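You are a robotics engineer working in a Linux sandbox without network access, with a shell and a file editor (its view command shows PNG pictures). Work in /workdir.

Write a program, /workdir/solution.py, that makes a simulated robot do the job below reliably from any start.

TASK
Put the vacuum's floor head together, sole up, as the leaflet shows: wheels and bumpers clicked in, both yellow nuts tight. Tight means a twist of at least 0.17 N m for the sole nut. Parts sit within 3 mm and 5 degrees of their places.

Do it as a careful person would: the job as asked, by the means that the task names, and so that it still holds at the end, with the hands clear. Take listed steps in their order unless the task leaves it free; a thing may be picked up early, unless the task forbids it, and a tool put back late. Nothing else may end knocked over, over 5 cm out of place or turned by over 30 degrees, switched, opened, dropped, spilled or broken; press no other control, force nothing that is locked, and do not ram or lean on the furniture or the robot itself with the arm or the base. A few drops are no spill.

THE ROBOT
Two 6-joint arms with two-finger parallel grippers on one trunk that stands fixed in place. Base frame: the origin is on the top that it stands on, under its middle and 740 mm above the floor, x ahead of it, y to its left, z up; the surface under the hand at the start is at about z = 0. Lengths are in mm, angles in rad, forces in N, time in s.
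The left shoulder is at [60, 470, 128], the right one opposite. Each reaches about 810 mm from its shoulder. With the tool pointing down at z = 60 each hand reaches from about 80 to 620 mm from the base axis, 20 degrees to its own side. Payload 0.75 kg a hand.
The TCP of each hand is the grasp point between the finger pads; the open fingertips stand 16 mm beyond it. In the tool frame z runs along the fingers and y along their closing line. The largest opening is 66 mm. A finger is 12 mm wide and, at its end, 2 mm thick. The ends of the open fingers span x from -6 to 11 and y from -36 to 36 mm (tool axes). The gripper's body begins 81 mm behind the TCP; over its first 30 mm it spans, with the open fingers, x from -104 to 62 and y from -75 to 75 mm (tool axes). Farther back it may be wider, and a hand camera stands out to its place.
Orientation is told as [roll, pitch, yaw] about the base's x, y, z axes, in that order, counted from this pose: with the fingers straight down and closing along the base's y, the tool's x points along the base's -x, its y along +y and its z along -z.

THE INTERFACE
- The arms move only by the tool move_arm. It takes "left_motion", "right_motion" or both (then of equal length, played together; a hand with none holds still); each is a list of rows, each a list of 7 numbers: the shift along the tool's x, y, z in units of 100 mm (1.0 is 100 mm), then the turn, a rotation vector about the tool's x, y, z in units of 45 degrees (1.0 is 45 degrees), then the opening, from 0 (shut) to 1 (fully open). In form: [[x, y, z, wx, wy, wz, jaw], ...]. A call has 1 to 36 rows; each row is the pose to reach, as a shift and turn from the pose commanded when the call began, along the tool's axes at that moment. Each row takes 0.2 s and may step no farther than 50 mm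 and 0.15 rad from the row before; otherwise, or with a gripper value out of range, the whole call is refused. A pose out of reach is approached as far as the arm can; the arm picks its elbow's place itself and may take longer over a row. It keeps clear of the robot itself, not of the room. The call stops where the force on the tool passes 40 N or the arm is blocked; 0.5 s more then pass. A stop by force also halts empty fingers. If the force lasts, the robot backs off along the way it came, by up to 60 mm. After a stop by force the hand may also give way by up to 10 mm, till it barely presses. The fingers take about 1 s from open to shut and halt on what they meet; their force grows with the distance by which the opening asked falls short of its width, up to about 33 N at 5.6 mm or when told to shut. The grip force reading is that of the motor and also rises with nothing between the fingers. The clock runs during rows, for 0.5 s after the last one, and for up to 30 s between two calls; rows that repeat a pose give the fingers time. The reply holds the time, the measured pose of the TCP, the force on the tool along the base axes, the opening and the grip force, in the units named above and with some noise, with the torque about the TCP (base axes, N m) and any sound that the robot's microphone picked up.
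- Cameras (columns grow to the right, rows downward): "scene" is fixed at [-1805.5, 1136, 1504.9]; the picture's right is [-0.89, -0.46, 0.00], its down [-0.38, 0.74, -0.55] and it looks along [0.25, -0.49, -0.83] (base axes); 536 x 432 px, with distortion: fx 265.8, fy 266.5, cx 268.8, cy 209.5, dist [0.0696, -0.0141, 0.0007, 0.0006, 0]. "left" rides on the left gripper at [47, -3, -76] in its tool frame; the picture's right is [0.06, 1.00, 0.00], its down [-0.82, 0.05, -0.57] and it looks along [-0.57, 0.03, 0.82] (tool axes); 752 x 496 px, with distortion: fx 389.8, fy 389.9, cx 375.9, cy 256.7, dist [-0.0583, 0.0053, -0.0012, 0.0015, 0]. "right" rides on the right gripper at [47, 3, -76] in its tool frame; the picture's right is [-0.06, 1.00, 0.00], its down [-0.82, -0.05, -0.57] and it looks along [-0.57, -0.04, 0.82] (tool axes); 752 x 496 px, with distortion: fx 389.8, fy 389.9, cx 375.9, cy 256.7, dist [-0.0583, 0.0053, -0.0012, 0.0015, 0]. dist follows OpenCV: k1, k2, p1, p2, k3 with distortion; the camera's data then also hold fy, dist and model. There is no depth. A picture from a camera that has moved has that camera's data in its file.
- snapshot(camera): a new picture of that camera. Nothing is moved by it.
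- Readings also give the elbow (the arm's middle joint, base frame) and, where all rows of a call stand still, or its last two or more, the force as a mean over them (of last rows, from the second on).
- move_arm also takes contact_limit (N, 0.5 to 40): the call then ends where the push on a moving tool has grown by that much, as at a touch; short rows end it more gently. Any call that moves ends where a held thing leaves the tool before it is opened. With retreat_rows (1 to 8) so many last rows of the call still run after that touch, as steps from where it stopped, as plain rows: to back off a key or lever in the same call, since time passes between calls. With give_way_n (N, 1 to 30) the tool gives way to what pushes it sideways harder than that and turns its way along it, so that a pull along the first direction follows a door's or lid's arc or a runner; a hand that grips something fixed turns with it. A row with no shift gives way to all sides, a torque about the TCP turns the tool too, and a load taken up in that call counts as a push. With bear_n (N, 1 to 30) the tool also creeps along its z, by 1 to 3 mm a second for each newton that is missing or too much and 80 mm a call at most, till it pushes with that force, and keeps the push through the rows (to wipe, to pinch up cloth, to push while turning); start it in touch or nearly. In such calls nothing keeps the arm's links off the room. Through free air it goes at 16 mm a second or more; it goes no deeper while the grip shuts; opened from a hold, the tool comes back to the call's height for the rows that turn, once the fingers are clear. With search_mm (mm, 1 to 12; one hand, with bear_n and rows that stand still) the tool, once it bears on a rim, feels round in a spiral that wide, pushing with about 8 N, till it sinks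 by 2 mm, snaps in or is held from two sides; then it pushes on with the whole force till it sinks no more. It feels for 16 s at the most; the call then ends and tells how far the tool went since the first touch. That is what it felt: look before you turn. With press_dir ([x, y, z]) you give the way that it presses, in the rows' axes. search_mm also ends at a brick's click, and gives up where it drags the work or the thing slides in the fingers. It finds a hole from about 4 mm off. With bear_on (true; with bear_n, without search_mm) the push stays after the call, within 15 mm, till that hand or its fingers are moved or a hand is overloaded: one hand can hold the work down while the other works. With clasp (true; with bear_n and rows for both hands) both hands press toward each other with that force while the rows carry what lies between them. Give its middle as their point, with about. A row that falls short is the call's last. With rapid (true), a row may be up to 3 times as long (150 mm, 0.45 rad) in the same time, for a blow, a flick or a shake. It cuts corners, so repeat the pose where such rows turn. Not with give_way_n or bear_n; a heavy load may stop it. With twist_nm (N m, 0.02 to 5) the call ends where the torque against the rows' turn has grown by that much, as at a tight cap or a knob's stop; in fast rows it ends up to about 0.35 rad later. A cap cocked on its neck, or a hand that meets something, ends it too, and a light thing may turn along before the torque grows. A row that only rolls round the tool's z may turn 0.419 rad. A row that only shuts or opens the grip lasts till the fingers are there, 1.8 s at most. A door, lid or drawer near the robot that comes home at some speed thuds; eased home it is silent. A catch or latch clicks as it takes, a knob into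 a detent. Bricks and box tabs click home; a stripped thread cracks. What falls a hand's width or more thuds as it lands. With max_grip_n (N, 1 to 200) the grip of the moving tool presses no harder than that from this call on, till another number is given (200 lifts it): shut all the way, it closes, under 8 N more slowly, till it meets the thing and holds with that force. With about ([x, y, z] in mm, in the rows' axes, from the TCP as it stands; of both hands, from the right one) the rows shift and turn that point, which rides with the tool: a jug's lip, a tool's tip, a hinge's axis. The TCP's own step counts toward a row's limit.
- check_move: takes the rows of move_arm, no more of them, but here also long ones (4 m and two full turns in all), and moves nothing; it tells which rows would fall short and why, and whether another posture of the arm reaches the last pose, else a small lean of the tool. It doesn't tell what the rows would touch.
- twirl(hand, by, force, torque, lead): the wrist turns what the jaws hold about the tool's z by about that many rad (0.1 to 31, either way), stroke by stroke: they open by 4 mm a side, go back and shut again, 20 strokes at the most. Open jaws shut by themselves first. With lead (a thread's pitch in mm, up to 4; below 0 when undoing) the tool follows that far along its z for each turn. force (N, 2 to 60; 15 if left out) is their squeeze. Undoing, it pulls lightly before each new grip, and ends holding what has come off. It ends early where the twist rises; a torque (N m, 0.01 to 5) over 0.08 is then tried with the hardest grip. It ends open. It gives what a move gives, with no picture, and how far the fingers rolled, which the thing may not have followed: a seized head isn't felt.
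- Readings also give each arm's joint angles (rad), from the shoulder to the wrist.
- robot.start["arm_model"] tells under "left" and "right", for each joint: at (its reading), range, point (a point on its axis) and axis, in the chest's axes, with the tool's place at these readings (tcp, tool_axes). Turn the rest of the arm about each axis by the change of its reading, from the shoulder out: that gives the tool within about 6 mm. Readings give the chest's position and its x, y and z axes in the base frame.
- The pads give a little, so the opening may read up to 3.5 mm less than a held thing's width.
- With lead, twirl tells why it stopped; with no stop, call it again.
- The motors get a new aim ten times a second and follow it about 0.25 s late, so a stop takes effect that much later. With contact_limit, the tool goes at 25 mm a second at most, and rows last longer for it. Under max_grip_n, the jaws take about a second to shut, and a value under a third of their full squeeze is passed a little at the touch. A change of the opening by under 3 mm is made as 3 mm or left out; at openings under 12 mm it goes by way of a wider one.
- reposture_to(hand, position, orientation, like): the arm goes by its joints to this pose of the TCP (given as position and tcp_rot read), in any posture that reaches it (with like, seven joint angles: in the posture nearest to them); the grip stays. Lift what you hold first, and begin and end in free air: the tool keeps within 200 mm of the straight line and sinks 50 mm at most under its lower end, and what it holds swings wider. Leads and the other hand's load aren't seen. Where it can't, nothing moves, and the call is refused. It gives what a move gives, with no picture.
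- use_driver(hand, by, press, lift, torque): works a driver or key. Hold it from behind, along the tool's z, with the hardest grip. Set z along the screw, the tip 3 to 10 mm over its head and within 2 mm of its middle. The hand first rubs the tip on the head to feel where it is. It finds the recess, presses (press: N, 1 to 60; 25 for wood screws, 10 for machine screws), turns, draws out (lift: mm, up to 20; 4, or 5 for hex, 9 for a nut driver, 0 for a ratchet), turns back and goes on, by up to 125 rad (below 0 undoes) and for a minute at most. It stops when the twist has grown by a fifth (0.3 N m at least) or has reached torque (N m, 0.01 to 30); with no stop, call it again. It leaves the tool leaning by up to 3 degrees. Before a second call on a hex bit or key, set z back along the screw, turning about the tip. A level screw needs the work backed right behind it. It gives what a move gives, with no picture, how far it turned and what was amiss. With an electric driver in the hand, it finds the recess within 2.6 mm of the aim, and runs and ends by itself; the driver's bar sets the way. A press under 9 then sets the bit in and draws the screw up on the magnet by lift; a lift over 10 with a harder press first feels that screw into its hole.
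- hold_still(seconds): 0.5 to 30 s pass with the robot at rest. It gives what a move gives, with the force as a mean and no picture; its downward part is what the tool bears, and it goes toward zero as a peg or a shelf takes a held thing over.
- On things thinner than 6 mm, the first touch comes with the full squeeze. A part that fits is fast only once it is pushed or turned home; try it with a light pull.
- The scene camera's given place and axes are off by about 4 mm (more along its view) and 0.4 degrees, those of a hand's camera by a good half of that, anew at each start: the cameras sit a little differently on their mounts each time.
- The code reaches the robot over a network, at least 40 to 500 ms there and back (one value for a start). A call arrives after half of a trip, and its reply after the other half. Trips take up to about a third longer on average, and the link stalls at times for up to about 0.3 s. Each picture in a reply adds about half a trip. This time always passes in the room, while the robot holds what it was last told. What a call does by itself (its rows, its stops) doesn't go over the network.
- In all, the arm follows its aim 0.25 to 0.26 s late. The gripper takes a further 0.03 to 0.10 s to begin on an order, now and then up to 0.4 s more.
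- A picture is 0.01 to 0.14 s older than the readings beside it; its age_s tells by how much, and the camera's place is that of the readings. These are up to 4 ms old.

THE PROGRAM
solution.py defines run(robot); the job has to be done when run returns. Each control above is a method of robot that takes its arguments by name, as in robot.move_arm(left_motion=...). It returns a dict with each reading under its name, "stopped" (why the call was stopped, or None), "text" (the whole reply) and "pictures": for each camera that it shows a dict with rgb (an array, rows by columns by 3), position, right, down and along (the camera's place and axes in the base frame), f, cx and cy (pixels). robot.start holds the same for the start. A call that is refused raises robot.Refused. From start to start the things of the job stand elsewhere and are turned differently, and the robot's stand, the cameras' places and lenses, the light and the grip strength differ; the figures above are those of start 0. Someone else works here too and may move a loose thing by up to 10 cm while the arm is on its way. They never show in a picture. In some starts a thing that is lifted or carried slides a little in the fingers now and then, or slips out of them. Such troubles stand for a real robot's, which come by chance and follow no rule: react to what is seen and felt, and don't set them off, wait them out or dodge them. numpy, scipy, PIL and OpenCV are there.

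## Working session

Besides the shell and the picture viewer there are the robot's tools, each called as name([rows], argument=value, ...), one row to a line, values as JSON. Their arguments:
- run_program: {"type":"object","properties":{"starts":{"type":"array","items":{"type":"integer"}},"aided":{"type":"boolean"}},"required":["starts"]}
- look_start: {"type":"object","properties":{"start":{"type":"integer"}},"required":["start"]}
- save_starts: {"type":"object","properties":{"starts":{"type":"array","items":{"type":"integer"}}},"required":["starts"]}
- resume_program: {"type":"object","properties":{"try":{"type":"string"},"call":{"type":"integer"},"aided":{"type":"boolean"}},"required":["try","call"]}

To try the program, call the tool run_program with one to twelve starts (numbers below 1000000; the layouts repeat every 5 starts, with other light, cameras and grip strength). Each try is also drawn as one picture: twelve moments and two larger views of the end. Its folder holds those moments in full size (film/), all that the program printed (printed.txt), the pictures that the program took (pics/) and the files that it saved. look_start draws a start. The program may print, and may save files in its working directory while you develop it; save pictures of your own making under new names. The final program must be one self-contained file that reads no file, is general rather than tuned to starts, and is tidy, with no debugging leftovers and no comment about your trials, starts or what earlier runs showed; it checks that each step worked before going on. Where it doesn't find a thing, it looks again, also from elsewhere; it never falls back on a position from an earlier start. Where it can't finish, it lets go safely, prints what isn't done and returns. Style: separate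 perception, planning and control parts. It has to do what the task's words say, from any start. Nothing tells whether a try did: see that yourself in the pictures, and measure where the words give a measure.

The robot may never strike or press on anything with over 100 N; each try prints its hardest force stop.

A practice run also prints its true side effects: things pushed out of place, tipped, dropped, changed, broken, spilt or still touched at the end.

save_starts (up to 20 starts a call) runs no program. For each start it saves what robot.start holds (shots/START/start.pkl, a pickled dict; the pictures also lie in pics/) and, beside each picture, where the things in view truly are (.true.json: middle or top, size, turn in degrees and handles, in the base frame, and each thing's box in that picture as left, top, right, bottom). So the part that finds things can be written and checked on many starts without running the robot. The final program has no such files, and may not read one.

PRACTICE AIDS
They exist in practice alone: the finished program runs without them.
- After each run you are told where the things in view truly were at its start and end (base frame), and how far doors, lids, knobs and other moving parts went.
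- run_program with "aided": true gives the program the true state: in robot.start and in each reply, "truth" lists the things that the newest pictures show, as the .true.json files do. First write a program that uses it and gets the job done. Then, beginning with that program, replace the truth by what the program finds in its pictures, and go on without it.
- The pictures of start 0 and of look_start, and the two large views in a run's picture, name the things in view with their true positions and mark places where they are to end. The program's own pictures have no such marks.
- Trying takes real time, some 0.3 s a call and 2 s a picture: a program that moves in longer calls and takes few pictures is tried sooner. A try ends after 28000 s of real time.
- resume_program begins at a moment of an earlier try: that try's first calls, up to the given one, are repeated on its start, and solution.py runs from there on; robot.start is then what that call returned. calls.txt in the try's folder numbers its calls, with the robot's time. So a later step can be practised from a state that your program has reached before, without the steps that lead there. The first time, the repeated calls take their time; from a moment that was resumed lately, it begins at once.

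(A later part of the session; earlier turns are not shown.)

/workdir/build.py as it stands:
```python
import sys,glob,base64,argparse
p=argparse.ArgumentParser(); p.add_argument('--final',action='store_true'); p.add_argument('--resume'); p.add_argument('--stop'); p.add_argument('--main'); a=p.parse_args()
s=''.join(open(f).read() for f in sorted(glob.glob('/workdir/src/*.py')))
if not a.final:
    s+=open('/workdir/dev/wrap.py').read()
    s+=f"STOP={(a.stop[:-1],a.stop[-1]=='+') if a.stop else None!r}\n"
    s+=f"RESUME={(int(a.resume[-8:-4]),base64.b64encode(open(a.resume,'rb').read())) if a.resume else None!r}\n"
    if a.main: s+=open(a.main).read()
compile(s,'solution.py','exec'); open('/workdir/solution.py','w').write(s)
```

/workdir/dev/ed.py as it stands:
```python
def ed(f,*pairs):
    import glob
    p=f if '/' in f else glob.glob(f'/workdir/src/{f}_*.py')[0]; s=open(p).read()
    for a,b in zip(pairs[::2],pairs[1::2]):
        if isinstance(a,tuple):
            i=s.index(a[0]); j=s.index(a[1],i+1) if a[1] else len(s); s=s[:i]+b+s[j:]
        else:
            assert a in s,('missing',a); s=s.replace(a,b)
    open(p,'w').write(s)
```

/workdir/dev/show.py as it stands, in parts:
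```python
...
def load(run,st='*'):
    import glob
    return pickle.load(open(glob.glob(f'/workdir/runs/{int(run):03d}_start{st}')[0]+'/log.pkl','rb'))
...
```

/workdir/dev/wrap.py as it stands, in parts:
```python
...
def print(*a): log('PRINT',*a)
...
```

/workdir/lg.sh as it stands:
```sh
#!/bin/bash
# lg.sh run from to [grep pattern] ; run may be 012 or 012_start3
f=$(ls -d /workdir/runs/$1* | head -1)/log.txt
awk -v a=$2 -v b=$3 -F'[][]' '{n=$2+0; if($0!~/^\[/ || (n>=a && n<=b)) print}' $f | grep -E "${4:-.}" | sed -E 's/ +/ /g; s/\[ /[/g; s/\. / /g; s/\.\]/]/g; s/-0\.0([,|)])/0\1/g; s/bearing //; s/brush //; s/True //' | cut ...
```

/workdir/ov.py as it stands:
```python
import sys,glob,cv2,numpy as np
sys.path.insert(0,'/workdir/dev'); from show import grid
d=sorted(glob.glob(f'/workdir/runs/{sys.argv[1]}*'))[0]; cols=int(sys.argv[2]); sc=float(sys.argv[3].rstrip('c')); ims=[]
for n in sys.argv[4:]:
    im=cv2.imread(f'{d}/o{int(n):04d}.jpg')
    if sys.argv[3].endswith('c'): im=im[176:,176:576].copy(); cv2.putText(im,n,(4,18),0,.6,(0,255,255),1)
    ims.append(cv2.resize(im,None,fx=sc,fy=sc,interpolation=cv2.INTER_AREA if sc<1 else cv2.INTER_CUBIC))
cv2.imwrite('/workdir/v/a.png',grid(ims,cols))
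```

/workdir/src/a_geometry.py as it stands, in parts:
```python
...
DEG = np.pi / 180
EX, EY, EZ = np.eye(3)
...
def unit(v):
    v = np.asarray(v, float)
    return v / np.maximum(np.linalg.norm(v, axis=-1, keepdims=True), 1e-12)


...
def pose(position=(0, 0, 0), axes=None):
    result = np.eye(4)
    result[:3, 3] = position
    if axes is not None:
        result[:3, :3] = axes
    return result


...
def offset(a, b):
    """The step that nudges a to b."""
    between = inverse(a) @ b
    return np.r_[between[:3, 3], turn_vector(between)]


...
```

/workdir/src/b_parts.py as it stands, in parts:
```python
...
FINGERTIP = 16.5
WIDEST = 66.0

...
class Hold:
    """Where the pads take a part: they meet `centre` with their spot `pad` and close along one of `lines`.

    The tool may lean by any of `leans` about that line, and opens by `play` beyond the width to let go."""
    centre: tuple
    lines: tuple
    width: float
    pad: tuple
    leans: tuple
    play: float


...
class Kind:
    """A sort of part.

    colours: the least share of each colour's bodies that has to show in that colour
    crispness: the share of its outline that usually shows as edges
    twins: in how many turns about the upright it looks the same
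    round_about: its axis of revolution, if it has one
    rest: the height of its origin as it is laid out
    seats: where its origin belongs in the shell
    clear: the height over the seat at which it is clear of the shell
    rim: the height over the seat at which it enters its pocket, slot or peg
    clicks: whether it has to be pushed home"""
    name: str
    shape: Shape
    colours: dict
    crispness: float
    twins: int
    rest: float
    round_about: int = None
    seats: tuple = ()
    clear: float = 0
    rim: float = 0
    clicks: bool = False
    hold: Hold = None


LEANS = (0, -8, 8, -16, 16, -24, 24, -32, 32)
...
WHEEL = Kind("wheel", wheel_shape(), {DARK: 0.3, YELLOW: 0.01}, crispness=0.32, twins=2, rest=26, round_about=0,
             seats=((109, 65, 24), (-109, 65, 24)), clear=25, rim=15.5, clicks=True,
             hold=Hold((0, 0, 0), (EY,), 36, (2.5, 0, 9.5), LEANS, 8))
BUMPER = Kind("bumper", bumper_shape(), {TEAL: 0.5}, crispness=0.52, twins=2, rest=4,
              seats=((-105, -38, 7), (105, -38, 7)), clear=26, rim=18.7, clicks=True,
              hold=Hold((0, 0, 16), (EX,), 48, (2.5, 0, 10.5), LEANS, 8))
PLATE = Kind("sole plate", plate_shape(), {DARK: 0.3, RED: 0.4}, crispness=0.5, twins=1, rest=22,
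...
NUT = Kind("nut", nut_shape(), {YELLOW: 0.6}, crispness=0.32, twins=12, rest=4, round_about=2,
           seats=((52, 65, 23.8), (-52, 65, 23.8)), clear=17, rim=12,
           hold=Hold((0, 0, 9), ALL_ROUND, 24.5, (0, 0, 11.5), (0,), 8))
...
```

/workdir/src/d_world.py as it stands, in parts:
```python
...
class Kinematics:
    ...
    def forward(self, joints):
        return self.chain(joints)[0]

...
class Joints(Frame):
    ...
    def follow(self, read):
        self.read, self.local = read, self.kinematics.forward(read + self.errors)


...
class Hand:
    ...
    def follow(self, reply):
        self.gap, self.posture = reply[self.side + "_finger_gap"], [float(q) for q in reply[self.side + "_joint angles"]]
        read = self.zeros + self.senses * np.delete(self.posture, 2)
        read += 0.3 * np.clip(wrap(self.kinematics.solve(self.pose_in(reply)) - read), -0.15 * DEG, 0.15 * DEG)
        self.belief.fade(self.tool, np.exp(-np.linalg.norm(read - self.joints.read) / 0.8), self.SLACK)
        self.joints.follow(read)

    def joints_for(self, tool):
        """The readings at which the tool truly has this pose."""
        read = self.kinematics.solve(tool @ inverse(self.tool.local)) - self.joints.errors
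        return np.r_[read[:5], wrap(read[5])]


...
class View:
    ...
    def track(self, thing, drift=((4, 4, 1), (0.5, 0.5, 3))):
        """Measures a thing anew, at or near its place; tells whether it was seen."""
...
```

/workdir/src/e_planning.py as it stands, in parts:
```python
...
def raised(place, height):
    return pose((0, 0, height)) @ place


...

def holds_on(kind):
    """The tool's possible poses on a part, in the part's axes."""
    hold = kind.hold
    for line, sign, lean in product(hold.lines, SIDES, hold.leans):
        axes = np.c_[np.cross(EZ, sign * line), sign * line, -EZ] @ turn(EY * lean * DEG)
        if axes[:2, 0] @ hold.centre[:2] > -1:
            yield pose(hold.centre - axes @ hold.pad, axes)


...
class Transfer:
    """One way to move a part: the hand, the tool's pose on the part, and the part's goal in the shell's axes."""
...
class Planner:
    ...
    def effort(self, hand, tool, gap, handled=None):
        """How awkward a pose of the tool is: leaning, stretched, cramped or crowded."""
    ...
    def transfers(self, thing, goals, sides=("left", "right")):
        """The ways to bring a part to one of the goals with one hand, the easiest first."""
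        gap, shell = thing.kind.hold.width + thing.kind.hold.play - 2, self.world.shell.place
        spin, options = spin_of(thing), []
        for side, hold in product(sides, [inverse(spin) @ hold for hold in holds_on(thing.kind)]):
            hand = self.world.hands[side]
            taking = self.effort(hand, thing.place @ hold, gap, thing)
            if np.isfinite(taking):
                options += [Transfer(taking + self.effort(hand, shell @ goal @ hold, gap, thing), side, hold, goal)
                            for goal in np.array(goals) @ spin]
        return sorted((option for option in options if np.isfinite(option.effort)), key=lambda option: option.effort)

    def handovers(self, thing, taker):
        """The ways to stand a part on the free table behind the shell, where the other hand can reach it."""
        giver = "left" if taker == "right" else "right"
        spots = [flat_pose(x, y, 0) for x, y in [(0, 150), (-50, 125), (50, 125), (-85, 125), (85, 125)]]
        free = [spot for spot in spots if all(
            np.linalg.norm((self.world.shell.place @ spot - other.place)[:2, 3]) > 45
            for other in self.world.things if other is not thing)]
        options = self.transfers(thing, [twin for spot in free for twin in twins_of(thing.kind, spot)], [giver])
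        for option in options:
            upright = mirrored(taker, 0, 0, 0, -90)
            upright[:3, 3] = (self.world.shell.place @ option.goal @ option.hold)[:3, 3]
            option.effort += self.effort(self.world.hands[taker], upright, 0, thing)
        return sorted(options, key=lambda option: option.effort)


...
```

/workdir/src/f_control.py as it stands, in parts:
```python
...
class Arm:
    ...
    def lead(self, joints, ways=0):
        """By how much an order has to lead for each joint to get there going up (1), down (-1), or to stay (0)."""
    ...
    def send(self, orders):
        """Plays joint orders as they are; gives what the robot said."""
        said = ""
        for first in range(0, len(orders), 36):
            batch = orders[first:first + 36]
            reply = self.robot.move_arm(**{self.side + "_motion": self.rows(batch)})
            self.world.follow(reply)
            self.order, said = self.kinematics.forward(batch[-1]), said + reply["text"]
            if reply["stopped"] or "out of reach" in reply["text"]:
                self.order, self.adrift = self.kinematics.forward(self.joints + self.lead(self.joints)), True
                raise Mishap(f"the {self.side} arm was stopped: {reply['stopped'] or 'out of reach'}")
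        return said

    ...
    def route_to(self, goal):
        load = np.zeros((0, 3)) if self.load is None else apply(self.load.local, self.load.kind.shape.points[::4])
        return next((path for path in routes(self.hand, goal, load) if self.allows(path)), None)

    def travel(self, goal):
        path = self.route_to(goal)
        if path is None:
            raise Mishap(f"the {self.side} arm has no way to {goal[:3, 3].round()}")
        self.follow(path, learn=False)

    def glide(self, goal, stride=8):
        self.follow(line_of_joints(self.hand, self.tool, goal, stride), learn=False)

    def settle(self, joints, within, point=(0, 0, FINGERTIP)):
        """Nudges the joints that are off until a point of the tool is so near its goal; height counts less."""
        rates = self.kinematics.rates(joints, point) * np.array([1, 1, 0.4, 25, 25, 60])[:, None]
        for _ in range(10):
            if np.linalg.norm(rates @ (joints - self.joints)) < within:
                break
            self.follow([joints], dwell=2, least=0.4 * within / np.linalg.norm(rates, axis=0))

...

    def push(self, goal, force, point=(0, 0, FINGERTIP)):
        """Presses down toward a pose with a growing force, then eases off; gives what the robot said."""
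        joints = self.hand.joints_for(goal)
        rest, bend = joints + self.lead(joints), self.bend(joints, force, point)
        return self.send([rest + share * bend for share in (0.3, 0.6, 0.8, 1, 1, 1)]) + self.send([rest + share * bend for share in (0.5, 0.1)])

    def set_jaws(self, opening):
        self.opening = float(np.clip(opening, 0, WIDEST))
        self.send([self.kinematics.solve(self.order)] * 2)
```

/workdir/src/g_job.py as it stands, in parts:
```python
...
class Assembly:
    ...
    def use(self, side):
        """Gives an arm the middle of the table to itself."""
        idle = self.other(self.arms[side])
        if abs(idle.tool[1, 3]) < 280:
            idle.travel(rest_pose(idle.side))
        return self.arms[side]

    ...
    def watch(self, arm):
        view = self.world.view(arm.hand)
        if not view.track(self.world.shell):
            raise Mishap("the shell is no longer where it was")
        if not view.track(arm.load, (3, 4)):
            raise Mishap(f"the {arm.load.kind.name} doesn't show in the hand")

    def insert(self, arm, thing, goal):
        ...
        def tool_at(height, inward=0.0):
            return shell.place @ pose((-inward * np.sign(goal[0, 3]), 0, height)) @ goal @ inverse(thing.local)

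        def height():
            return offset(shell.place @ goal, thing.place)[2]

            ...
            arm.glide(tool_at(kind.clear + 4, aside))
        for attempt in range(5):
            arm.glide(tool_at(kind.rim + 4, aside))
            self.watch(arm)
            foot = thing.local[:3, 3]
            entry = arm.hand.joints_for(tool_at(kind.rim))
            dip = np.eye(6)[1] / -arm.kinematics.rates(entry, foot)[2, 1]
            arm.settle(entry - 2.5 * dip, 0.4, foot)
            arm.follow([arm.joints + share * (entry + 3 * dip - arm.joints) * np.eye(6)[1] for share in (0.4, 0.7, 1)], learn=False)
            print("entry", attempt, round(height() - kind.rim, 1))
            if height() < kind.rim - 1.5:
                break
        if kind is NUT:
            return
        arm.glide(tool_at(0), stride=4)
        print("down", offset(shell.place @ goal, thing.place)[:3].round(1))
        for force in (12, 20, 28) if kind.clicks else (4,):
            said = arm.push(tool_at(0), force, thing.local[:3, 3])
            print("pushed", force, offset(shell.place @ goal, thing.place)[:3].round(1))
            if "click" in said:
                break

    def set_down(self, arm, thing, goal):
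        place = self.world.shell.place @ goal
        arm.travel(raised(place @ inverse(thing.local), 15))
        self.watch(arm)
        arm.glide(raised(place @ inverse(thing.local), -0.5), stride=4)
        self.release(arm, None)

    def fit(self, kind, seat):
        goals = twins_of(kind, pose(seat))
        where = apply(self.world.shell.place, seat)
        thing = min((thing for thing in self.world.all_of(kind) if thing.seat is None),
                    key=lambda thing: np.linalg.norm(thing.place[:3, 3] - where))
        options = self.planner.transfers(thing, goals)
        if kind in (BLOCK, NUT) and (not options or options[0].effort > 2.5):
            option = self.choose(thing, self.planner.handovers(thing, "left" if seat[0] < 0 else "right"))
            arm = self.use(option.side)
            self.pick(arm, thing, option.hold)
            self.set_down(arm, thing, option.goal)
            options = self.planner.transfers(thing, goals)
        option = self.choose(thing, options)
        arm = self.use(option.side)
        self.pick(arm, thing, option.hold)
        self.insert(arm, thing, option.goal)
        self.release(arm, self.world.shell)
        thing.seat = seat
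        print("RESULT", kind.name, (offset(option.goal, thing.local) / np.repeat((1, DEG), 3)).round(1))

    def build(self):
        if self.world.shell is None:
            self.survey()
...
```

View /workdir/runs/013_start0/film.png

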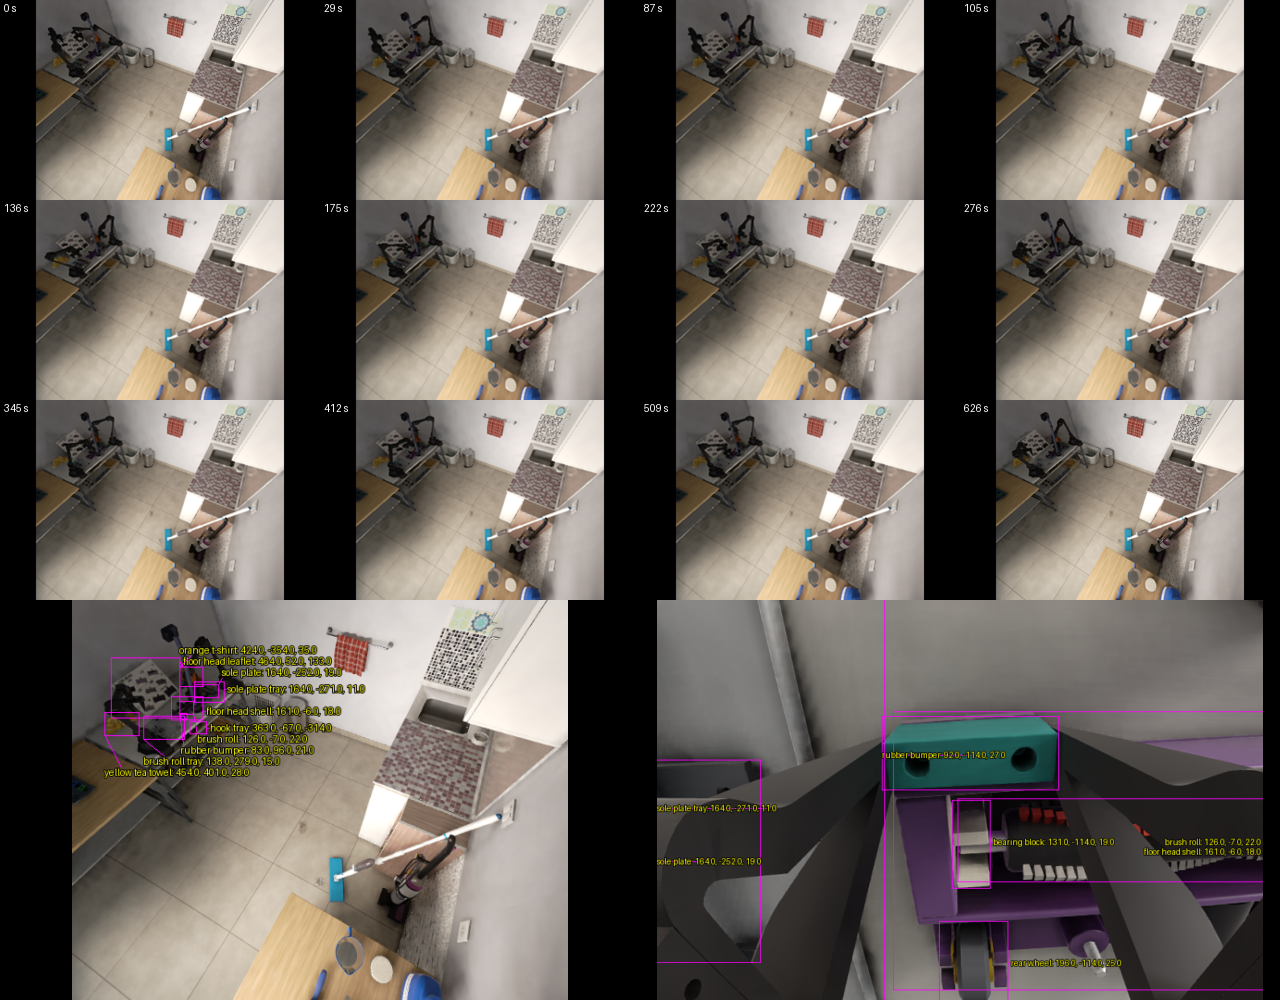

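```bash
cd /workdir && ./lg.sh 013 178 192 . 210; echo; ./lg.sh 013 212 224 . 210; echo; ./lg.sh 013 236 280 'move|track|PRINT' 170
```

```text
[178] move l 4 t=389 [196.5 -106.2 52.4] F [-4 12 -4] Tz -0.01 gap 34.4 33.7 
[178] nudge [0.05 0.09 0.07 -0.14 -0.06 -0.02] -> [-0.24 0.08 -0.45 0.22 0.11 -0.52]
[179] move l 4 t=391 [194.6 -107.5 52 ] F [-1 1 -4] Tz 0.03 gap 34.4 32.3 
[179] nudge [-0.24 0.08 -0.45 0.22 0.11 -0.52] -> [0 -0.2 0.04 -0.05 -0.12 -0.15]
[180] move l 4 t=392 [194.9 -107.8 56.5] F [-1 6 -2] Tz -0.02 gap 34.4 32.9 
[180] nudge [0 -0.2 0.04 -0.05 -0.12 -0.15] -> [-0.02 0.31 -0.17 0.13 0.01 -0.27]
[181] move l 6 t=394 [194.9 -107 48.5] F [-4 13 -5] Tz 0.03 gap 34.4 33.2 
[181] PRINT entry 0 -3.4
[182] move l 8 t=397 [195.1 -108.9 35.5] F [5 -21 2] Tz -0.05 gap 34.4 33.1 
[182] PRINT down [0.8 0.1 -1.3]
[183] move l 6 t=399 [194.9 -106.9 35.8] F [5 -18 10] Tz 0.0 gap 34.4 33.0 
[184] move l 2 t=400 [194.8 -106.8 35.9] F [-1 2 -1] Tz -0.08 gap 34.4 33.1 
[184] PRINT pushed 12 [-0.9 0 -0.5]
[185] move l 6 t=402 [193.9 -103.9 35.4] F [1 -4 14] Tz 0.08 gap 34.4 32.4 
[186] move l 2 t=403 [194.4 -105.5 36 ] F [-2 10 -1] Tz -0.02 gap 34.4 32.6 
[186] PRINT pushed 20 [-2.2 -0.2 -0.3]
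[187] move l 6 t=405 [193.6 -102.8 35.3] F [3 -14 21] Tz -0.02 gap 34.4 32.8 heard: snap
[188] move l 2 t=406 [194.2 -105 35.6] F [-1 1 3] Tz -0.07 gap 34.4 32.9 
[188] PRINT pushed 28 [-2.8 -0.3 -0.7]
[189] move l 2 t=408 [194.7 -106.9 35.7] F [2 -10 4] Tz -0.02 gap 44.4 0.0 
[190] move l 9 t=410 [194.3 -107.2 65.6] F [-2 3 -2] Tz 0.03 gap 44.4 0.1 
[191] move l 2 t=412 [194.4 -107.2 65.9] F [-0 2 -2] Tz 0.03 gap 66.0 0.1 
[192] track shell [1.02, 1.11] (124.0,-4.3,0.0|0,0,-88.4) d [-2.38 -0.59 0.3 -0.12 -0.09 -0.01]
[192] track wheel [1.43, 1.47] (108.6,64.8,23.2|0.2,0.1,-0.2) d [1.87 -0.01 0.15 0.15 -0.44 -0.13]
[192] PRINT RESULT wheel [-0.4 -0.2 -0.8 0.2 0.1 -0.2]
[192] === FIT wheel (-109, 65, 24) real 308s [-0.92 0.7 -0.7 2.29 0.52 -4.21] [0.69 0.85 -0.49 -2.42 0.48 0.85]
 File "solution.py", line 1479, in run
 MAIN(job)
 ~~~~^^^^^
 File "solution.py", line 1483, in MAIN
 def MAIN(job): job.build()
 ~~~~~~~~~^^
 File "solution.py", line 1389, in build
 self.fit(kind, seat)
 ~~~~~~~~^^^^^^^^^^^^
 File "solution.py", line 1435, in <lambda>
 old=getattr(cls,name); setattr(cls,name,lambda s,*a,**k:f(old,s,*a,**k))
 ~^^^^^^^^^^^^^^
 File "solution.py", line 1469, in _
 return old(s,kind,seat,*a,**k)
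 File "solution.py", line 1378, in fit
 self.insert(arm, thing, option.goal)
 ~~~~~~~~~~~^^^^^^^^^^^^^^^^^^^^^^^^^
 File "solution.py", line 1351, in insert
 said = arm.push(tool_at(0), force, thing.local[:3, 3])
 File "solution.py", line 1222, in push
 return self.send([rest + share * bend for share in (0.3, 0.6, 0.8, 1, 1, 1)]) + self.send([rest + share * bend for share in (0.5, 0.1)])
 ~~~~~~~~~^^^^^^^^^^^^^^^^^^^^^^^^^^^^^^^^^^^^^^^^^^^^^^^^^^^^^^^^^^^^^
 File "solution.py", line 1435, in <lambda>
 old=getattr(cls,name); setattr(cls,name,lambda s,*a,**k:f(old,s,*a,**k))
 ~^^^^^^^^^^^^^^
 File "solution.py", line 1461, in _
 def _(old,s,orders,*a,**k): _S['orders']=np.array(orders); return old(s,orders,*a,**k)
 ~~~^^^^^^^^^^^^^^^^^
 File "solution.py", line 1170, in send
 raise Mishap(f"the {self.side} arm was stopped: {reply['stopped'] or 'out of reach'}")
<run_path>.Mishap: the right arm was stopped: stopped in row 5 (right hand): the force on the tool passed its limit at 42 N (the readings are from after the stop); the commanded pose is now the measured one

[212] move l 4 t=449 [184.1 104 53.4] F [3 -6 1] Tz 0.04 gap 34.4 33.3 
[212] nudge [0.06 -0.04 0.04 0.04 -0 -0.18] -> [-0.02 0.05 0.02 -0.03 -0.09 0.08]
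[213] move l 6 t=452 [183.4 105.6 48.3] F [-1 0 -2] Tz -0.01 gap 34.4 33.2 
[213] PRINT entry 0 -2.2
[214] move l 8 t=454 [184.2 104.7 35.9] F [-0 0 -3] Tz 0.02 gap 34.4 33.3 
[214] PRINT down [-0 -0.2 0.5]
[215] move l 6 t=456 [184.2 104.5 35.1] F [4 -11 13] Tz -0.02 gap 34.4 33.3 
[216] move l 2 t=457 [183.7 104.9 35.2] F [-1 2 -4] Tz -0.01 gap 34.4 33.3 
[216] PRINT pushed 12 [-0 0.1 0.4]
[217] move l 6 t=459 [183.9 104.8 35 ] F [3 -8 19] Tz 0.0 gap 34.4 33.4 heard: snap
[218] move l 2 t=460 [184.1 105 35.2] F [-1 4 -3] Tz 0.03 gap 34.4 33.1 
[218] PRINT pushed 20 [0.4 -0.1 0.1]
[219] move l 6 t=462 [183.9 105.2 35 ] F [2 -8 26] Tz -0.03 gap 34.4 33.1 
[220] move l 2 t=464 [183.5 105.7 36.6] F [-5 13 -4] Tz 0.01 gap 34.4 32.9 
[220] PRINT pushed 28 [1.4 0.3 1.5]
[221] move l 2 t=465 [183.9 105.2 37.1] F [-1 8 -0] Tz 0.02 gap 44.4 0.1 
[222] move l 9 t=468 [183.4 104.8 68.2] F [1 -2 -1] Tz 0.02 gap 44.4 0.1 
[223] move l 2 t=469 [182.8 104.5 68 ] F [1 -4 0] Tz 0.0 gap 66.0 0.0 
[224] track shell [1.02, 1.05] (123.5,-3.0,0.0|0,0,-88.2) d [-1.35 -0.52 -0.55 0.04 -0.01 0.16]
[224] track wheel [1.35, 1.4] (-109.5,65.1,25.3|-0.2,-0.5,179.7) d [-0.73 -0.3 -0.47 -0.12 -0.46 -0.32]
[224] PRINT RESULT wheel [0.5 -0.1 1.3 -0.1 -0.5 -0.3]
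[224] === FIT bumper (-105, -38, 7) real 367s [-0.92 0.72 -0.72 2.29 0.55 -4.22] [0.69 0.85 -0.5 -2.42 0.49 0.85]
 File "solution.py", line 1479, in run
 MAIN(job)
 ~~~~^^^^^
 File "solution.py", line 1483, in MAIN
 def MAIN(job): job.build()
 ~~~~~~~~~^^
 File "solution.py", line 1389, in build
 self.fit(kind, seat)
 ~~~~~~~~^^^^^^^^^^^^
 File "solution.py", line 1435, in <lambda>
 old=getattr(cls,name); setattr(cls,name,lambda s,*a,**k:f(old,s,*a,**k))
 ~^^^^^^^^^^^^^^
 File "solution.py", line 1469, in _
 return old(s,kind,seat,*a,**k)
 File "solution.py", line 1378, in fit
 self.insert(arm, thing, option.goal)
 ~~~~~~~~~~~^^^^^^^^^^^^^^^^^^^^^^^^^
 File "solution.py", line 1351, in insert
 said = arm.push(tool_at(0), force, thing.local[:3, 3])
 File "solution.py", line 1222, in push
 return self.send([rest + share * bend for share in (0.3, 0.6, 0.8, 1, 1, 1)]) + self.send([rest + share * bend for share in (0.5, 0.1)])
 ~~~~~~~~~^^^^^^^^^^^^^^^^^^^^^^^^^^^^^^^^^^^^^^^^^^^^^^^^^^^^^^^^^^^^^
 File "solution.py", line 1435, in <lambda>
 old=getattr(cls,name); setattr(cls,name,lambda s,*a,**k:f(old,s,*a,**k))
 ~^^^^^^^^^^^^^^
 File "solution.py", line 1461, in _
 def _(old,s,orders,*a,**k): _S['orders']=np.array(orders); return old(s,orders,*a,**k)
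 ~~~^^^^^^^^^^^^^^^^^
 File "solution.py", line 1170, in send
 raise Mishap(f"the {self.side} arm was stopped: {reply['stopped'] or 'out of reach'}")
<run_path>.Mishap: the right arm was stopped: stopped in row 5 (right hand): the force on the tool passed its limit at 42 N (the readings are from after the stop); the commanded pose is now the measured one

[236] move l 20 t=493 [83.9 101.7 72.1] F [-1 3 -3] Tz 0.03 gap 45.0 32.5 
[237] track shell [1.01, 1.0] (123.4,-2.9,0.0|0,0,-88.2) d [-0.26 0.01 -0.04 -0.05 0.04 0.04]
[237] track bumper [1.22, 1.27] (-0.3,-0.2,27.2|172.7,-0.4,89.9) d [-0.37 -0.04 -0.52 0.56 0.28 -0.14]
[238] move l 7 t=496 [84.5 101.1 59.5] F [0 -2 1] Tz -0.02 gap 45.0 32.5 
[239] track shell [0.96, 0.97] (123.5,-2.9,0.0|0,0,-88.2) d [-0.16 0.16 0.06 -0 0 0.04]
[239] track bumper [1.25, 1.28] (-0.4,-0.3,27.3|172.7,-0.6,90.0) d [-0.08 -0.05 -0.17 0.03 0.25 -0.1 ]
[240] move l 4 t=499 [84 101.1 57.6] F [-1 2 -2] Tz 0.02 gap 45.0 32.7 
[241] move l 4 t=501 [84.4 101.6 58 ] F [0 1 -2] Tz -0.02 gap 45.0 32.5 
[242] move l 4 t=502 [84.2 101.6 56.6] F [1 -0 -3] Tz 0.04 gap 45.0 32.1 
[243] move l 4 t=504 [84.3 99.9 58.5] F [0 -5 -0] Tz -0.08 gap 45.0 32.6 
[244] move l 4 t=506 [84.2 100.9 58 ] F [-0 -1 -2] Tz 0.0 gap 45.0 32.8 
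[245] move l 4 t=507 [84.1 101.2 57.9] F [-1 3 -4] Tz 0.04 gap 45.0 32.5 
[246] move l 4 t=509 [84 101.9 57.9] F [0 -2 -2] Tz 0.0 gap 45.0 32.8 
[247] move l 4 t=510 [84 101.8 57.4] F [1 -7 -0] Tz 0.01 gap 45.0 32.5 
[248] move l 4 t=512 [84.7 101.6 57.5] F [1 -4 0] Tz -0.08 gap 45.0 33.2 
[249] move l 4 t=514 [84.6 101.2 58.7] F [-0 1 -1] Tz -0.01 gap 45.0 32.2 
[250] move l 6 t=516 [84.6 101.8 53.9] F [-2 1 -1] Tz 0.01 gap 45.0 32.5 
[250] PRINT entry 0 -1.3
[251] move l 6 t=518 [84.2 100.7 59.6] F [1 -6 -2] Tz -0.06 gap 45.0 32.5 
[252] track shell [0.97, 0.97] (123.4,-2.9,0.0|0,0,-88.2) d [-0.31 -0.15 -0.45 -0.03 0.06 0 ]
[252] track bumper [1.26, 1.29] (-0.4,-0.3,27.4|172.7,-0.7,90.1) d [-0.05 -0.03 -0.09 0 0.16 -0.07]
[253] move l 4 t=520 [84.4 100.1 59.4] F [1 -7 0] Tz -0.07 gap 45.0 32.4 
[254] move l 4 t=522 [84.2 101.2 57.6] F [-1 2 -3] Tz 0.06 gap 45.0 32.5 
[255] move l 4 t=524 [84.2 101.1 57.9] F [-0 1 -3] Tz 0.11 gap 45.0 32.4 
[256] move l 4 t=525 [84.6 101 57.9] F [0 -3 -1] Tz -0.01 gap 45.0 32.8 
[257] move l 4 t=527 [84.3 101.5 58 ] F [-1 6 -3] Tz 0.0 gap 45.0 32.5 
[258] move l 6 t=529 [84.2 102.1 54.2] F [-0 -1 1] Tz 0.0 gap 45.0 33.2 
[258] PRINT entry 1 -1.0
[259] move l 6 t=531 [85.1 101.1 59 ] F [2 -5 1] Tz -0.07 gap 45.0 32.1 
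[260] track shell [1.0, 1.0] (123.5,-2.9,0.0|0,0,-88.2) d [0.07 0.09 0.18 0.01 -0.01 -0 ]
[260] track bumper [1.26, 1.29] (-0.4,-0.4,27.5|172.7,-0.9,90.2) d [-0.03 -0.02 -0.07 0.02 0.12 -0.05]
[261] move l 4 t=534 [84.6 100.6 58.9] F [0 -7 -0] Tz -0.07 gap 45.0 31.8 
[262] move l 4 t=535 [84.2 101.5 57.5] F [-2 4 -5] Tz 0.08 gap 45.0 32.5 
[263] move l 6 t=537 [84.6 102 54.1] F [-0 -3 0] Tz 0.01 gap 45.0 32.1 
[263] PRINT entry 2 -1.3
[264] move l 6 t=539 [84.9 101.5 59.7] F [0 -4 1] Tz -0.04 gap 45.0 32.8 
[265] track shell [1.0, 1.0] (123.5,-2.9,0.0|0,0,-88.2) d [-0.04 -0.04 -0.16 -0.03 0.01 0.01]
[265] track bumper [1.25, 1.29] (-0.4,-0.4,27.5|172.7,-1.0,90.2) d [-0.03 -0.01 -0.04 0.01 0.09 -0.03]
[266] move l 4 t=542 [84.7 102.1 58.3] F [-1 3 -2] Tz -0.02 gap 45.0 32.4 
[267] move l 4 t=544 [84.4 101.8 58.6] F [-2 6 -4] Tz 0.04 gap 45.0 32.3 
[268] move l 4 t=546 [84.7 101.6 58 ] F [-1 3 -3] Tz -0.03 gap 45.0 32.2 
[269] move l 6 t=548 [84.7 101.6 53.7] F [-0 -1 1] Tz -0.04 gap 45.0 32.6 
[269] PRINT entry 3 -1.5
[270] move l 9 t=550 [84.8 99 42.7] F [0 -1 8] Tz 0.06 gap 46.8 32.7 
[270] PRINT down [-2.8 -0.1 6 ]
[271] move l 6 t=552 [84.8 99.1 42.5] F [2 -11 19] Tz -0.13 gap 46.8 33.6 
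[272] move l 2 t=553 [84.8 99.1 42.6] F [1 1 7] Tz -0.02 gap 46.8 33.0 
[272] PRINT pushed 12 [-3 0.2 5.7]
[273] move l 6 t=555 [84.8 99.1 42.4] F [2 -9 28] Tz -0.22 gap 46.8 32.8 
[274] move l 2 t=556 [84.7 99.5 42.7] F [-2 7 4] Tz 0.07 gap 46.9 33.1 
[274] PRINT pushed 20 [-2.8 0.1 6.1]
[275] move l 6 t=558 [84.8 99.5 42.3] F [2 -12 35] Tz -0.24 gap 46.8 33.1 
[276] move l 2 t=560 [84.7 99.5 42.6] F [2 -4 11] Tz -0.06 gap 46.8 33.6 
[276] PRINT pushed 28 [-2.6 -0.2 6.2]
[277] move l 2 t=561 [84.7 99.6 42.7] F [0 0 7] Tz -0.08 gap 56.1 0.7 
[278] move l 9 t=564 [84.2 100.5 73.4] F [-1 2 -2] Tz 0.0 gap 55.9 0.1 
[279] move l 2 t=565 [84.2 100 73.7] F [1 -2 1] Tz -0.06 gap 65.8 0.1 
[280] track shell [0.57, 0.93] (124.1,-8.1,0.0|0,0,-87.7) d [5.21 0.5 -0.23 -0.01 0.03 0.49]
[280] track bumper [1.02, 1.18] (-105.2,-37.7,7.9|0.0,0.6,179.2) d [2.99 -0.07 -5.31 0.21 -0.66 -0.51]
[280] PRINT RESULT bumper [0.2 -0.3 0.9 0 0.6 -0.8]
```

```bash
cd /workdir && ls runs/013_start0/o*.jpg | sed 's/.*o0*//; s/.jpg//' | tr '\n' ' '; cat > /tmp/t.py <<'E'
import pickle,glob,sys
for n in sys.argv[2:]:
    c=pickle.load(open(glob.glob(f'/workdir/runs/{sys.argv[1]}*')[0]+f'/v{int(n):04d}.pkl','rb'))
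    print(n)
    for t in c['truth']:
        if any(w in t['name'] for w in ('shell','wheel','bumper','roll','nut','plate','block')) and 'tray' not in t['name']: print('  ',{k:v for k,v in t.items() if k not in('box','size')})
E
cp /tmp/t.py dev/truth.py; python3 dev/truth.py 013 280
```

```text
132 135 140 142 154 159 162 168 170 192 198 201 206 208 224 229 232 237 239 252 260 265 280 287 290 298 300 280
   {'name': 'floor head shell', 'centre': [161.0, -7.0, 18.0], 'yaw': -87.0, 'tilt': 0, 'foot_top_z': [0.0, 36.0]}
   {'name': 'bearing block', 'centre': [131.0, -115.0, 19.0], 'yaw': 93.0, 'tilt': 0, 'foot_top_z': [4.0, 33.0]}
   {'name': 'bearing block', 'centre': [122.0, 98.0, 19.0], 'yaw': -87.0, 'tilt': 0, 'foot_top_z': [4.0, 33.0]}
   {'name': 'brush roll', 'centre': [126.0, -8.0, 22.0], 'yaw': -88.0, 'tilt': 9, 'foot_top_z': [4.0, 40.0]}
   {'name': 'sole plate', 'centre': [164.0, -252.0, 19.0], 'yaw': 0.0, 'tilt': 0, 'foot_top_z': [8.0, 30.0]}
   {'name': 'rear wheel', 'centre': [186.0, 103.0, 25.0], 'yaw': -88.0, 'tilt': 10, 'foot_top_z': [4.0, 45.0]}
   {'name': 'rubber bumper', 'centre': [83.0, 95.0, 21.0], 'yaw': -88.0, 'tilt': 0, 'foot_top_z': [9.0, 33.0]}
```

```bash
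cd /workdir && sed -i 's/if(\$0!~\/^\\\[\/ || (n>=a && n<=b)) print/if($0!~\/^\\[\/) n=m; m=n; if(n>=a \&\& n<=b) print/' lg.sh && cat lg.sh | tail -1 | cut -c1-140; python3 ov.py 013 3 1.1c 232 237 265 280 298 300; python3 dev/truth.py 013 239 252 260 265 300 | grep -E "^[0-9]|shell|bumper" | cut -c1-140; ./lg.sh 013 300 315 'move|track|PRINT' 170
```

```text
awk -v a=$2 -v b=$3 -F'[][]' '{n=$2+0; if($0!~/^\[/) n=m; m=n; if(n>=a && n<=b) print}' $f | grep -E "${4:-.}" | sed -E 's/ +/ /g; s/\[ /[/g
239
   {'name': 'floor head shell', 'centre': [161.0, -2.0, 18.0], 'yaw': -88.0, 'tilt': 0, 'foot_top_z': [0.0, 36.0]}
   {'name': 'rubber bumper', 'centre': [83.0, 100.0, 43.0], 'yaw': -88.0, 'tilt': 1, 'foot_top_z': [31.0, 56.0]}
252
   {'name': 'floor head shell', 'centre': [161.0, -2.0, 18.0], 'yaw': -88.0, 'tilt': 0, 'foot_top_z': [0.0, 36.0]}
   {'name': 'rubber bumper', 'centre': [83.0, 99.0, 44.0], 'yaw': -88.0, 'tilt': 1, 'foot_top_z': [31.0, 56.0]}
260
   {'name': 'floor head shell', 'centre': [161.0, -2.0, 18.0], 'yaw': -88.0, 'tilt': 0, 'foot_top_z': [0.0, 36.0]}
   {'name': 'rubber bumper', 'centre': [84.0, 100.0, 43.0], 'yaw': -88.0, 'tilt': 1, 'foot_top_z': [31.0, 55.0]}
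265
   {'name': 'floor head shell', 'centre': [161.0, -2.0, 18.0], 'yaw': -88.0, 'tilt': 0, 'foot_top_z': [0.0, 36.0]}
   {'name': 'rubber bumper', 'centre': [84.0, 100.0, 44.0], 'yaw': -88.0, 'tilt': 1, 'foot_top_z': [32.0, 56.0]}
300
   {'name': 'floor head shell', 'centre': [161.0, -7.0, 18.0], 'yaw': -87.0, 'tilt': 0, 'foot_top_z': [0.0, 36.0]}
   {'name': 'rubber bumper', 'centre': [92.0, -116.0, 42.0], 'yaw': -87.0, 'tilt': 1, 'foot_top_z': [30.0, 55.0]}
   {'name': 'rubber bumper', 'centre': [83.0, 95.0, 21.0], 'yaw': -88.0, 'tilt': 0, 'foot_top_z': [9.0, 33.0]}
[300] track shell [1.08, 1.09] (124.1,-8.3,0.0|0,0.0,-87.7) d [0.42 -0.16 -0.3 -0.12 0.02 -0.02]
[300] track bumper [1.38, 1.4] (-0.1,0.1,27.3|-172.0,-0.1,-89.8) d [-0.38 0.02 -0.06 0.05 0.33 0.03]
[301] move r 4 t=604 [92.3 -111.1 60.4] F [1 4 -1] Tz -0.1 gap 46.8 32.8 
[302] move r 4 t=605 [92.2 -112.8 59.6] F [-0 -4 -2] Tz -0.05 gap 46.8 32.8 
[303] move r 4 t=607 [92.2 -112.3 60.4] F [-1 -3 -1] Tz -0.02 gap 46.8 32.9 
[304] move r 4 t=608 [91.6 -112.7 59.2] F [2 9 1] Tz 0.02 gap 46.8 33.4 
[305] move r 4 t=610 [92.6 -113.1 59.3] F [2 6 -0] Tz -0.03 gap 46.8 33.1 
[306] move r 4 t=611 [92.6 -113 59.5] F [1 0 -1] Tz -0.01 gap 46.8 32.9 
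[307] move r 4 t=613 [92.1 -112.8 59.7] F [1 1 -0] Tz 0.0 gap 46.8 33.6 
[308] move r 6 t=615 [91.8 -113.9 53.5] F [-1 1 -1] Tz 0.0 gap 46.8 33.1 
[308] PRINT entry 0 -3.5
[309] move r 9 t=618 [92 -112.2 45.1] F [1 0 14] Tz 0.04 gap 46.9 33.1 
[309] PRINT down [-1.1 -0.3 7 ]
[310] move r 6 t=620 [92 -112.2 45.1] F [1 4 21] Tz 0.1 gap 46.8 32.7 
[311] move r 2 t=621 [92.1 -112.2 45.2] F [-3 -10 5] Tz -0.01 gap 46.8 33.3 
[311] PRINT pushed 12 [-1 -0.3 6.6]
[312] move r 6 t=623 [92 -112.2 45 ] F [-1 1 27] Tz 0.02 gap 46.8 32.6 
[313] move r 2 t=624 [92 -112.2 45.1] F [-2 -6 9] Tz 0.0 gap 46.8 32.8 
[313] PRINT pushed 20 [-1.2 -0.5 6.7]
[314] move r 6 t=626 [92.1 -112.2 45.2] F [0 1 5] Tz -0.03 gap 46.8 32.7 stops so far: 1, the hardest at 42 N | stopped in row 5 (right hand): the force on the tool passe
```

View /workdir/v/a.png

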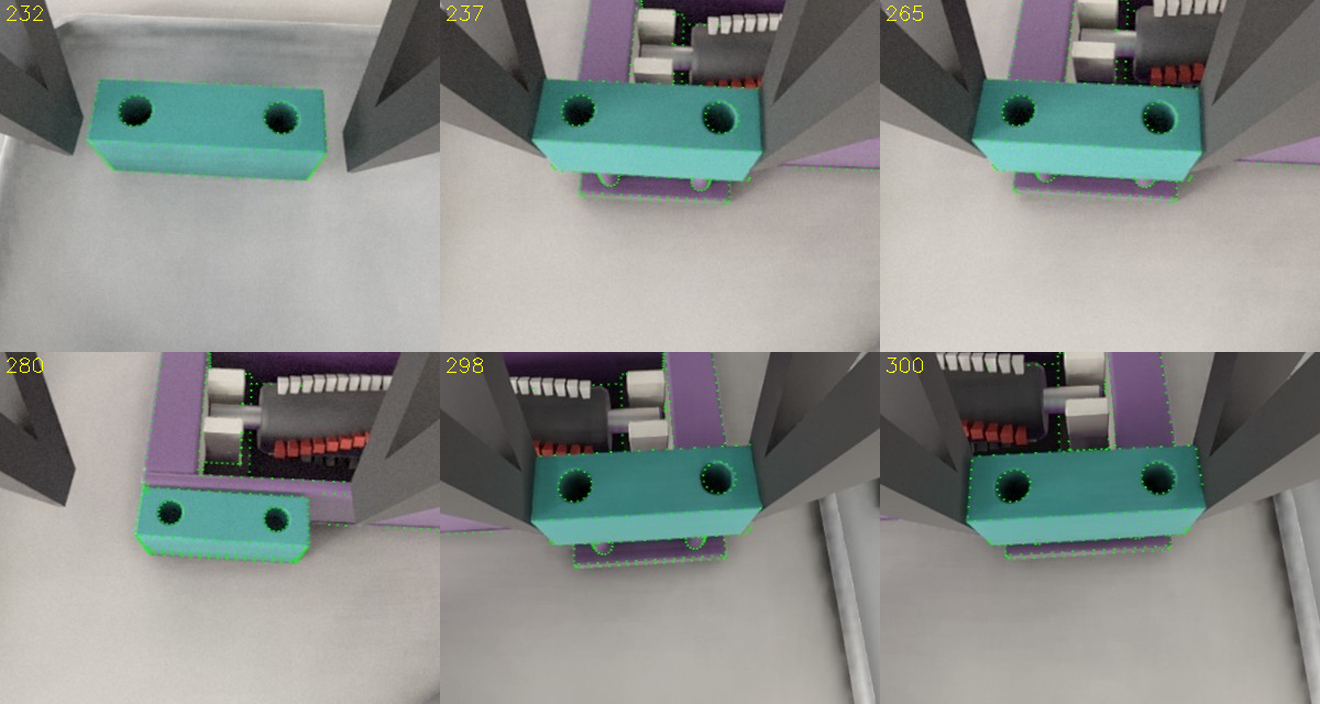

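```bash
cd /workdir
cat > /tmp/e.py <<'E'
exec(open('/workdir/dev/ed.py').read())
ed('b','''    clicks: whether it has to be pushed home"""''','''    drop: the height over the seat at which it is let go
    press: where the shut fingertips push it home, if it clicks in"""''',
'''    clicks: bool = False
    hold: Hold = None
''','''    drop: float = 0
    hold: Hold = None
    press: Hold = None
''',
'''    leans: tuple
    play: float
''','''    leans: tuple = (0,)
    play: float = 0
''',
"seats=((109, 65, 24), (-109, 65, 24)), clear=25, rim=15.5, clicks=True,","seats=((109, 65, 24.5), (-109, 65, 24.5)), clear=25, rim=15, drop=1,",
"(2.5, 0, 9.5), LEANS, 8))","(2.5, 0, 9.5), LEANS, 8),\n             press=Hold((0, 0, 18), (EX,), 0, TIPS))",
"seats=((-105, -38, 7), (105, -38, 7)), clear=26, rim=18.7, clicks=True,","seats=((-105, -38, 7.5), (105, -38, 7.5)), clear=26, rim=18, drop=7,",
"Hold((0, 0, 16), (EX,), 48, (2.5, 0, 10.5), LEANS, 8))","Hold((0, 0, 19), (EX,), 48, (2.5, 0, 11.5), LEANS, 8),\n              press=Hold((0, 0, 24), (EY, unit((1, 1, 0)), unit((-1, 1, 0))), 0, TIPS, (0, -8, 8)))",
"WIDEST = 66.0","TIPS = (3.5, 0, FINGERTIP)\nWIDEST = 66.0")
ed('e','''def holds_on(kind):
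    """The tool's possible poses on a part, in the part's axes."""
    hold = kind.hold
''','''def tool_poses(hold):
    """The tool's possible poses on a part, in the part's axes."""
''',"holds_on(thing.kind)","tool_poses(thing.kind.hold)",
"    def handovers(",'''    def presses(self, thing):
        """The ways to set the shut fingertips on a part that lies in its seat."""
        seat, shell = pose(thing.seat), self.world.shell.place
        options = [Transfer(self.effort(hand, shell @ seat @ hold, 0, thing), side, hold, seat)
                   for side, hand in self.world.hands.items() for hold in tool_poses(thing.kind.press)]
        return sorted((option for option in options if np.isfinite(option.effort)), key=lambda option: option.effort)

    def handovers(''')
ed('f',('    def push(','    def set_jaws'),'''    def push(self, force):
        """Presses the fingertips down where they are with a growing force, then eases off; gives what the robot said."""
        rest, bend = self.joints + self.lead(self.joints), self.bend(self.joints, force, TIPS)
        said = self.send([rest + share * bend for share in (0.3, 0.6, 0.8, 1, 1, 1, 1)])
        return said + self.send([rest + share * bend for share in (0.5, 0.1)])

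''',
"self.order, self.adrift = self.kinematics.forward(self.joints + self.lead(self.joints)), True","self.order, self.adrift = self.kinematics.forward(self.joints), True")
ed('g',("            arm.follow([arm.joints + share","    def set_down"),'''            if kind is NUT:
                raise SystemExit
            arm.follow([arm.joints + share * (entry + 5 * dip - arm.joints) * np.eye(6)[1] for share in (0.3, 0.55, 0.8, 1)], learn=False)
            print("entry", attempt, round(height() - kind.rim, 1))
            self.watch(arm)
            print("seen", attempt, round(height() - kind.rim, 1))
            if height() < kind.rim - 2.5:
                break
        arm.glide(tool_at(kind.drop), stride=4)
        print("down", offset(shell.place @ goal, thing.place)[:3].round(1))

    def press_home(self, thing):
        for option in self.planner.presses(thing):
            arm, tool = self.use(option.side), self.world.shell.place @ option.goal @ option.hold
            if arm.route_to(tool) is not None:
                break
        arm.travel(raised(tool, 20))
        view = self.world.view(arm.hand)
        view.track(self.world.shell)
        tool = self.world.shell.place @ option.goal @ option.hold
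        arm.set_jaws(0)
        arm.glide(raised(tool, 4))
        arm.settle(arm.hand.joints_for(raised(tool, 4)), 1.2)
        arm.glide(raised(tool, -1), stride=4)
        for force in (10, 14, 18, 22, 26, 30, 35):
            said = arm.push(force)
            print("pushed", force, offset(tool, arm.tool)[:3].round(1))
            if "snap" in said:
                break
        arm.glide(raised(arm.tool, 25))
        arm.set_jaws(WIDEST)
        view = self.world.view(arm.hand)
        view.track(self.world.shell)
        view.track(thing, (2, 2))

''',
'''(1, DEG), 3)).round(1))
''','''(1, DEG), 3)).round(1))
        if kind.press:
            self.press_home(thing)
''')
E
python3 /tmp/e.py && python3 build.py --resume runs/013_start0/ck0154.pkl
```

```text
(no output)
```

resume_program(try="013_start0", call=154, aided=true)

```text
start 0: the program ran to its end; ended at 776 s after 250 calls; force stops 0; side effects: head sole is still touched; picture: runs/014_start0/film.png
truly, at the start (base frame, mm): floor head shell middle [162.0, -5.0, 18.0], turned -88.0 degrees; brush roll middle [141.0, 234.0, 26.0], turned 3.0 degrees; sole plate middle [164.0, -252.0, 19.0], turned 0.0 degrees; rubber bumper middle [247.0, 318.0, 16.0], turned -87.0 degrees; floor head leaflet middle [464.0, 52.0, 133.0], turned -85.0 degrees; yellow tea towel middle [454.0, 401.0, 28.0], its own corners [[438.0, 371.0, 1.0], [396.0, 317.0, 8.0], [480.0, 339.0, 1.0], [473.0, 569.0, 1.0]], 21% lying open; sole plate tray middle [164.0, -271.0, 11.0], turned -90.0 degrees; brush roll tray middle [139.0, 278.0, 15.0], turned -87.0 degrees; orange t-shirt middle [424.0, -354.0, 35.0], its own corners (two of the hem, then the upper outer ends) [[322.0, -374.0, 2.0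], [415.0, -390.0, 2.0], [498.0, -423.0, 3.0], [388.0, -259.0, 1.0]], the middle of its top edge [527.0, -322.0, 9.0], 23% lying open
truly, at the end (base frame, mm): floor head shell middle [161.0, -8.0, 18.0], turned -89.0 degrees; bearing block middle [128.0, -115.0, 19.0], turned 91.0 degrees; bearing block middle [123.0, 98.0, 19.0], turned -89.0 degrees; brush roll middle [126.0, -8.0, 22.0], turned -89.0 degrees; sole plate middle [148.0, 19.0, 57.0], turned -89.0 degrees; rear wheel middle [188.0, 102.0, 25.0], turned -89.0 degrees; rear wheel middle [193.0, -116.0, 25.0], turned 91.0 degrees; rubber bumper middle [90.0, -114.0, 20.0], turned -89.0 degrees; rubber bumper middle [85.0, 95.0, 20.0], turned -88.0 degrees; brush roll tray middle [138.0, 279.0, 15.0], turned -87.0 degrees; sole plate tray middle [164.0, -271.0, 11.0], turned -90.0 degrees; yellow tea towel middle [454.0, 401.0, 28.0], its own corners [[438.0, 371.0, 1.0], [396.0, 317.0, 8.0], [480.0, 339.0, 1.0], [473.0, 569.0, 1.0]], 21% lying open; floor head leaflet middle [464.0, 52.0, 133.0], turned -85.0 degrees; orange t-shirt middle [424.0, -354.0, 35.0], its own corners (two of the hem, then the upper outer ends) [[322.0, -374.0, 2.0], [415.0, -390.0, 2.0], [498.0, -423.0, 3.0], [388.0, -259.0, 1.0]], the middle of its top edge [527.0, -322.0, 9.0], 23% lying open; hook tray middle [363.0, -67.0, -314.0], turned -90.0 degrees
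d
    self.fit(kind, seat)
    ~~~~~~~~^^^^^^^^^^^^
  File "solution.py", line 1469, in <lambda>
    old=getattr(cls,name); setattr(cls,name,lambda s,*a,**k:f(old,s,*a,**k))
                                                            ~^^^^^^^^^^^^^^
  File "solution.py", line 1503, in _
    return old(s,kind,seat,*a,**k)
  File "solution.py", line 1410, in fit
    self.insert(arm, thing, option.goal)
    ~~~~~~~~~~~^^^^^^^^^^^^^^^^^^^^^^^^^
  File "solution.py", line 1343, in insert
    self.watch(arm)
    ~~~~~~~~~~^^^^^
  File "solution.py", line 1330, in watch
    raise Mishap(f"the {arm.load.kind.name} doesn't show in the hand")
<run_path>.Mishap: the sole plate doesn't show in the hand
```

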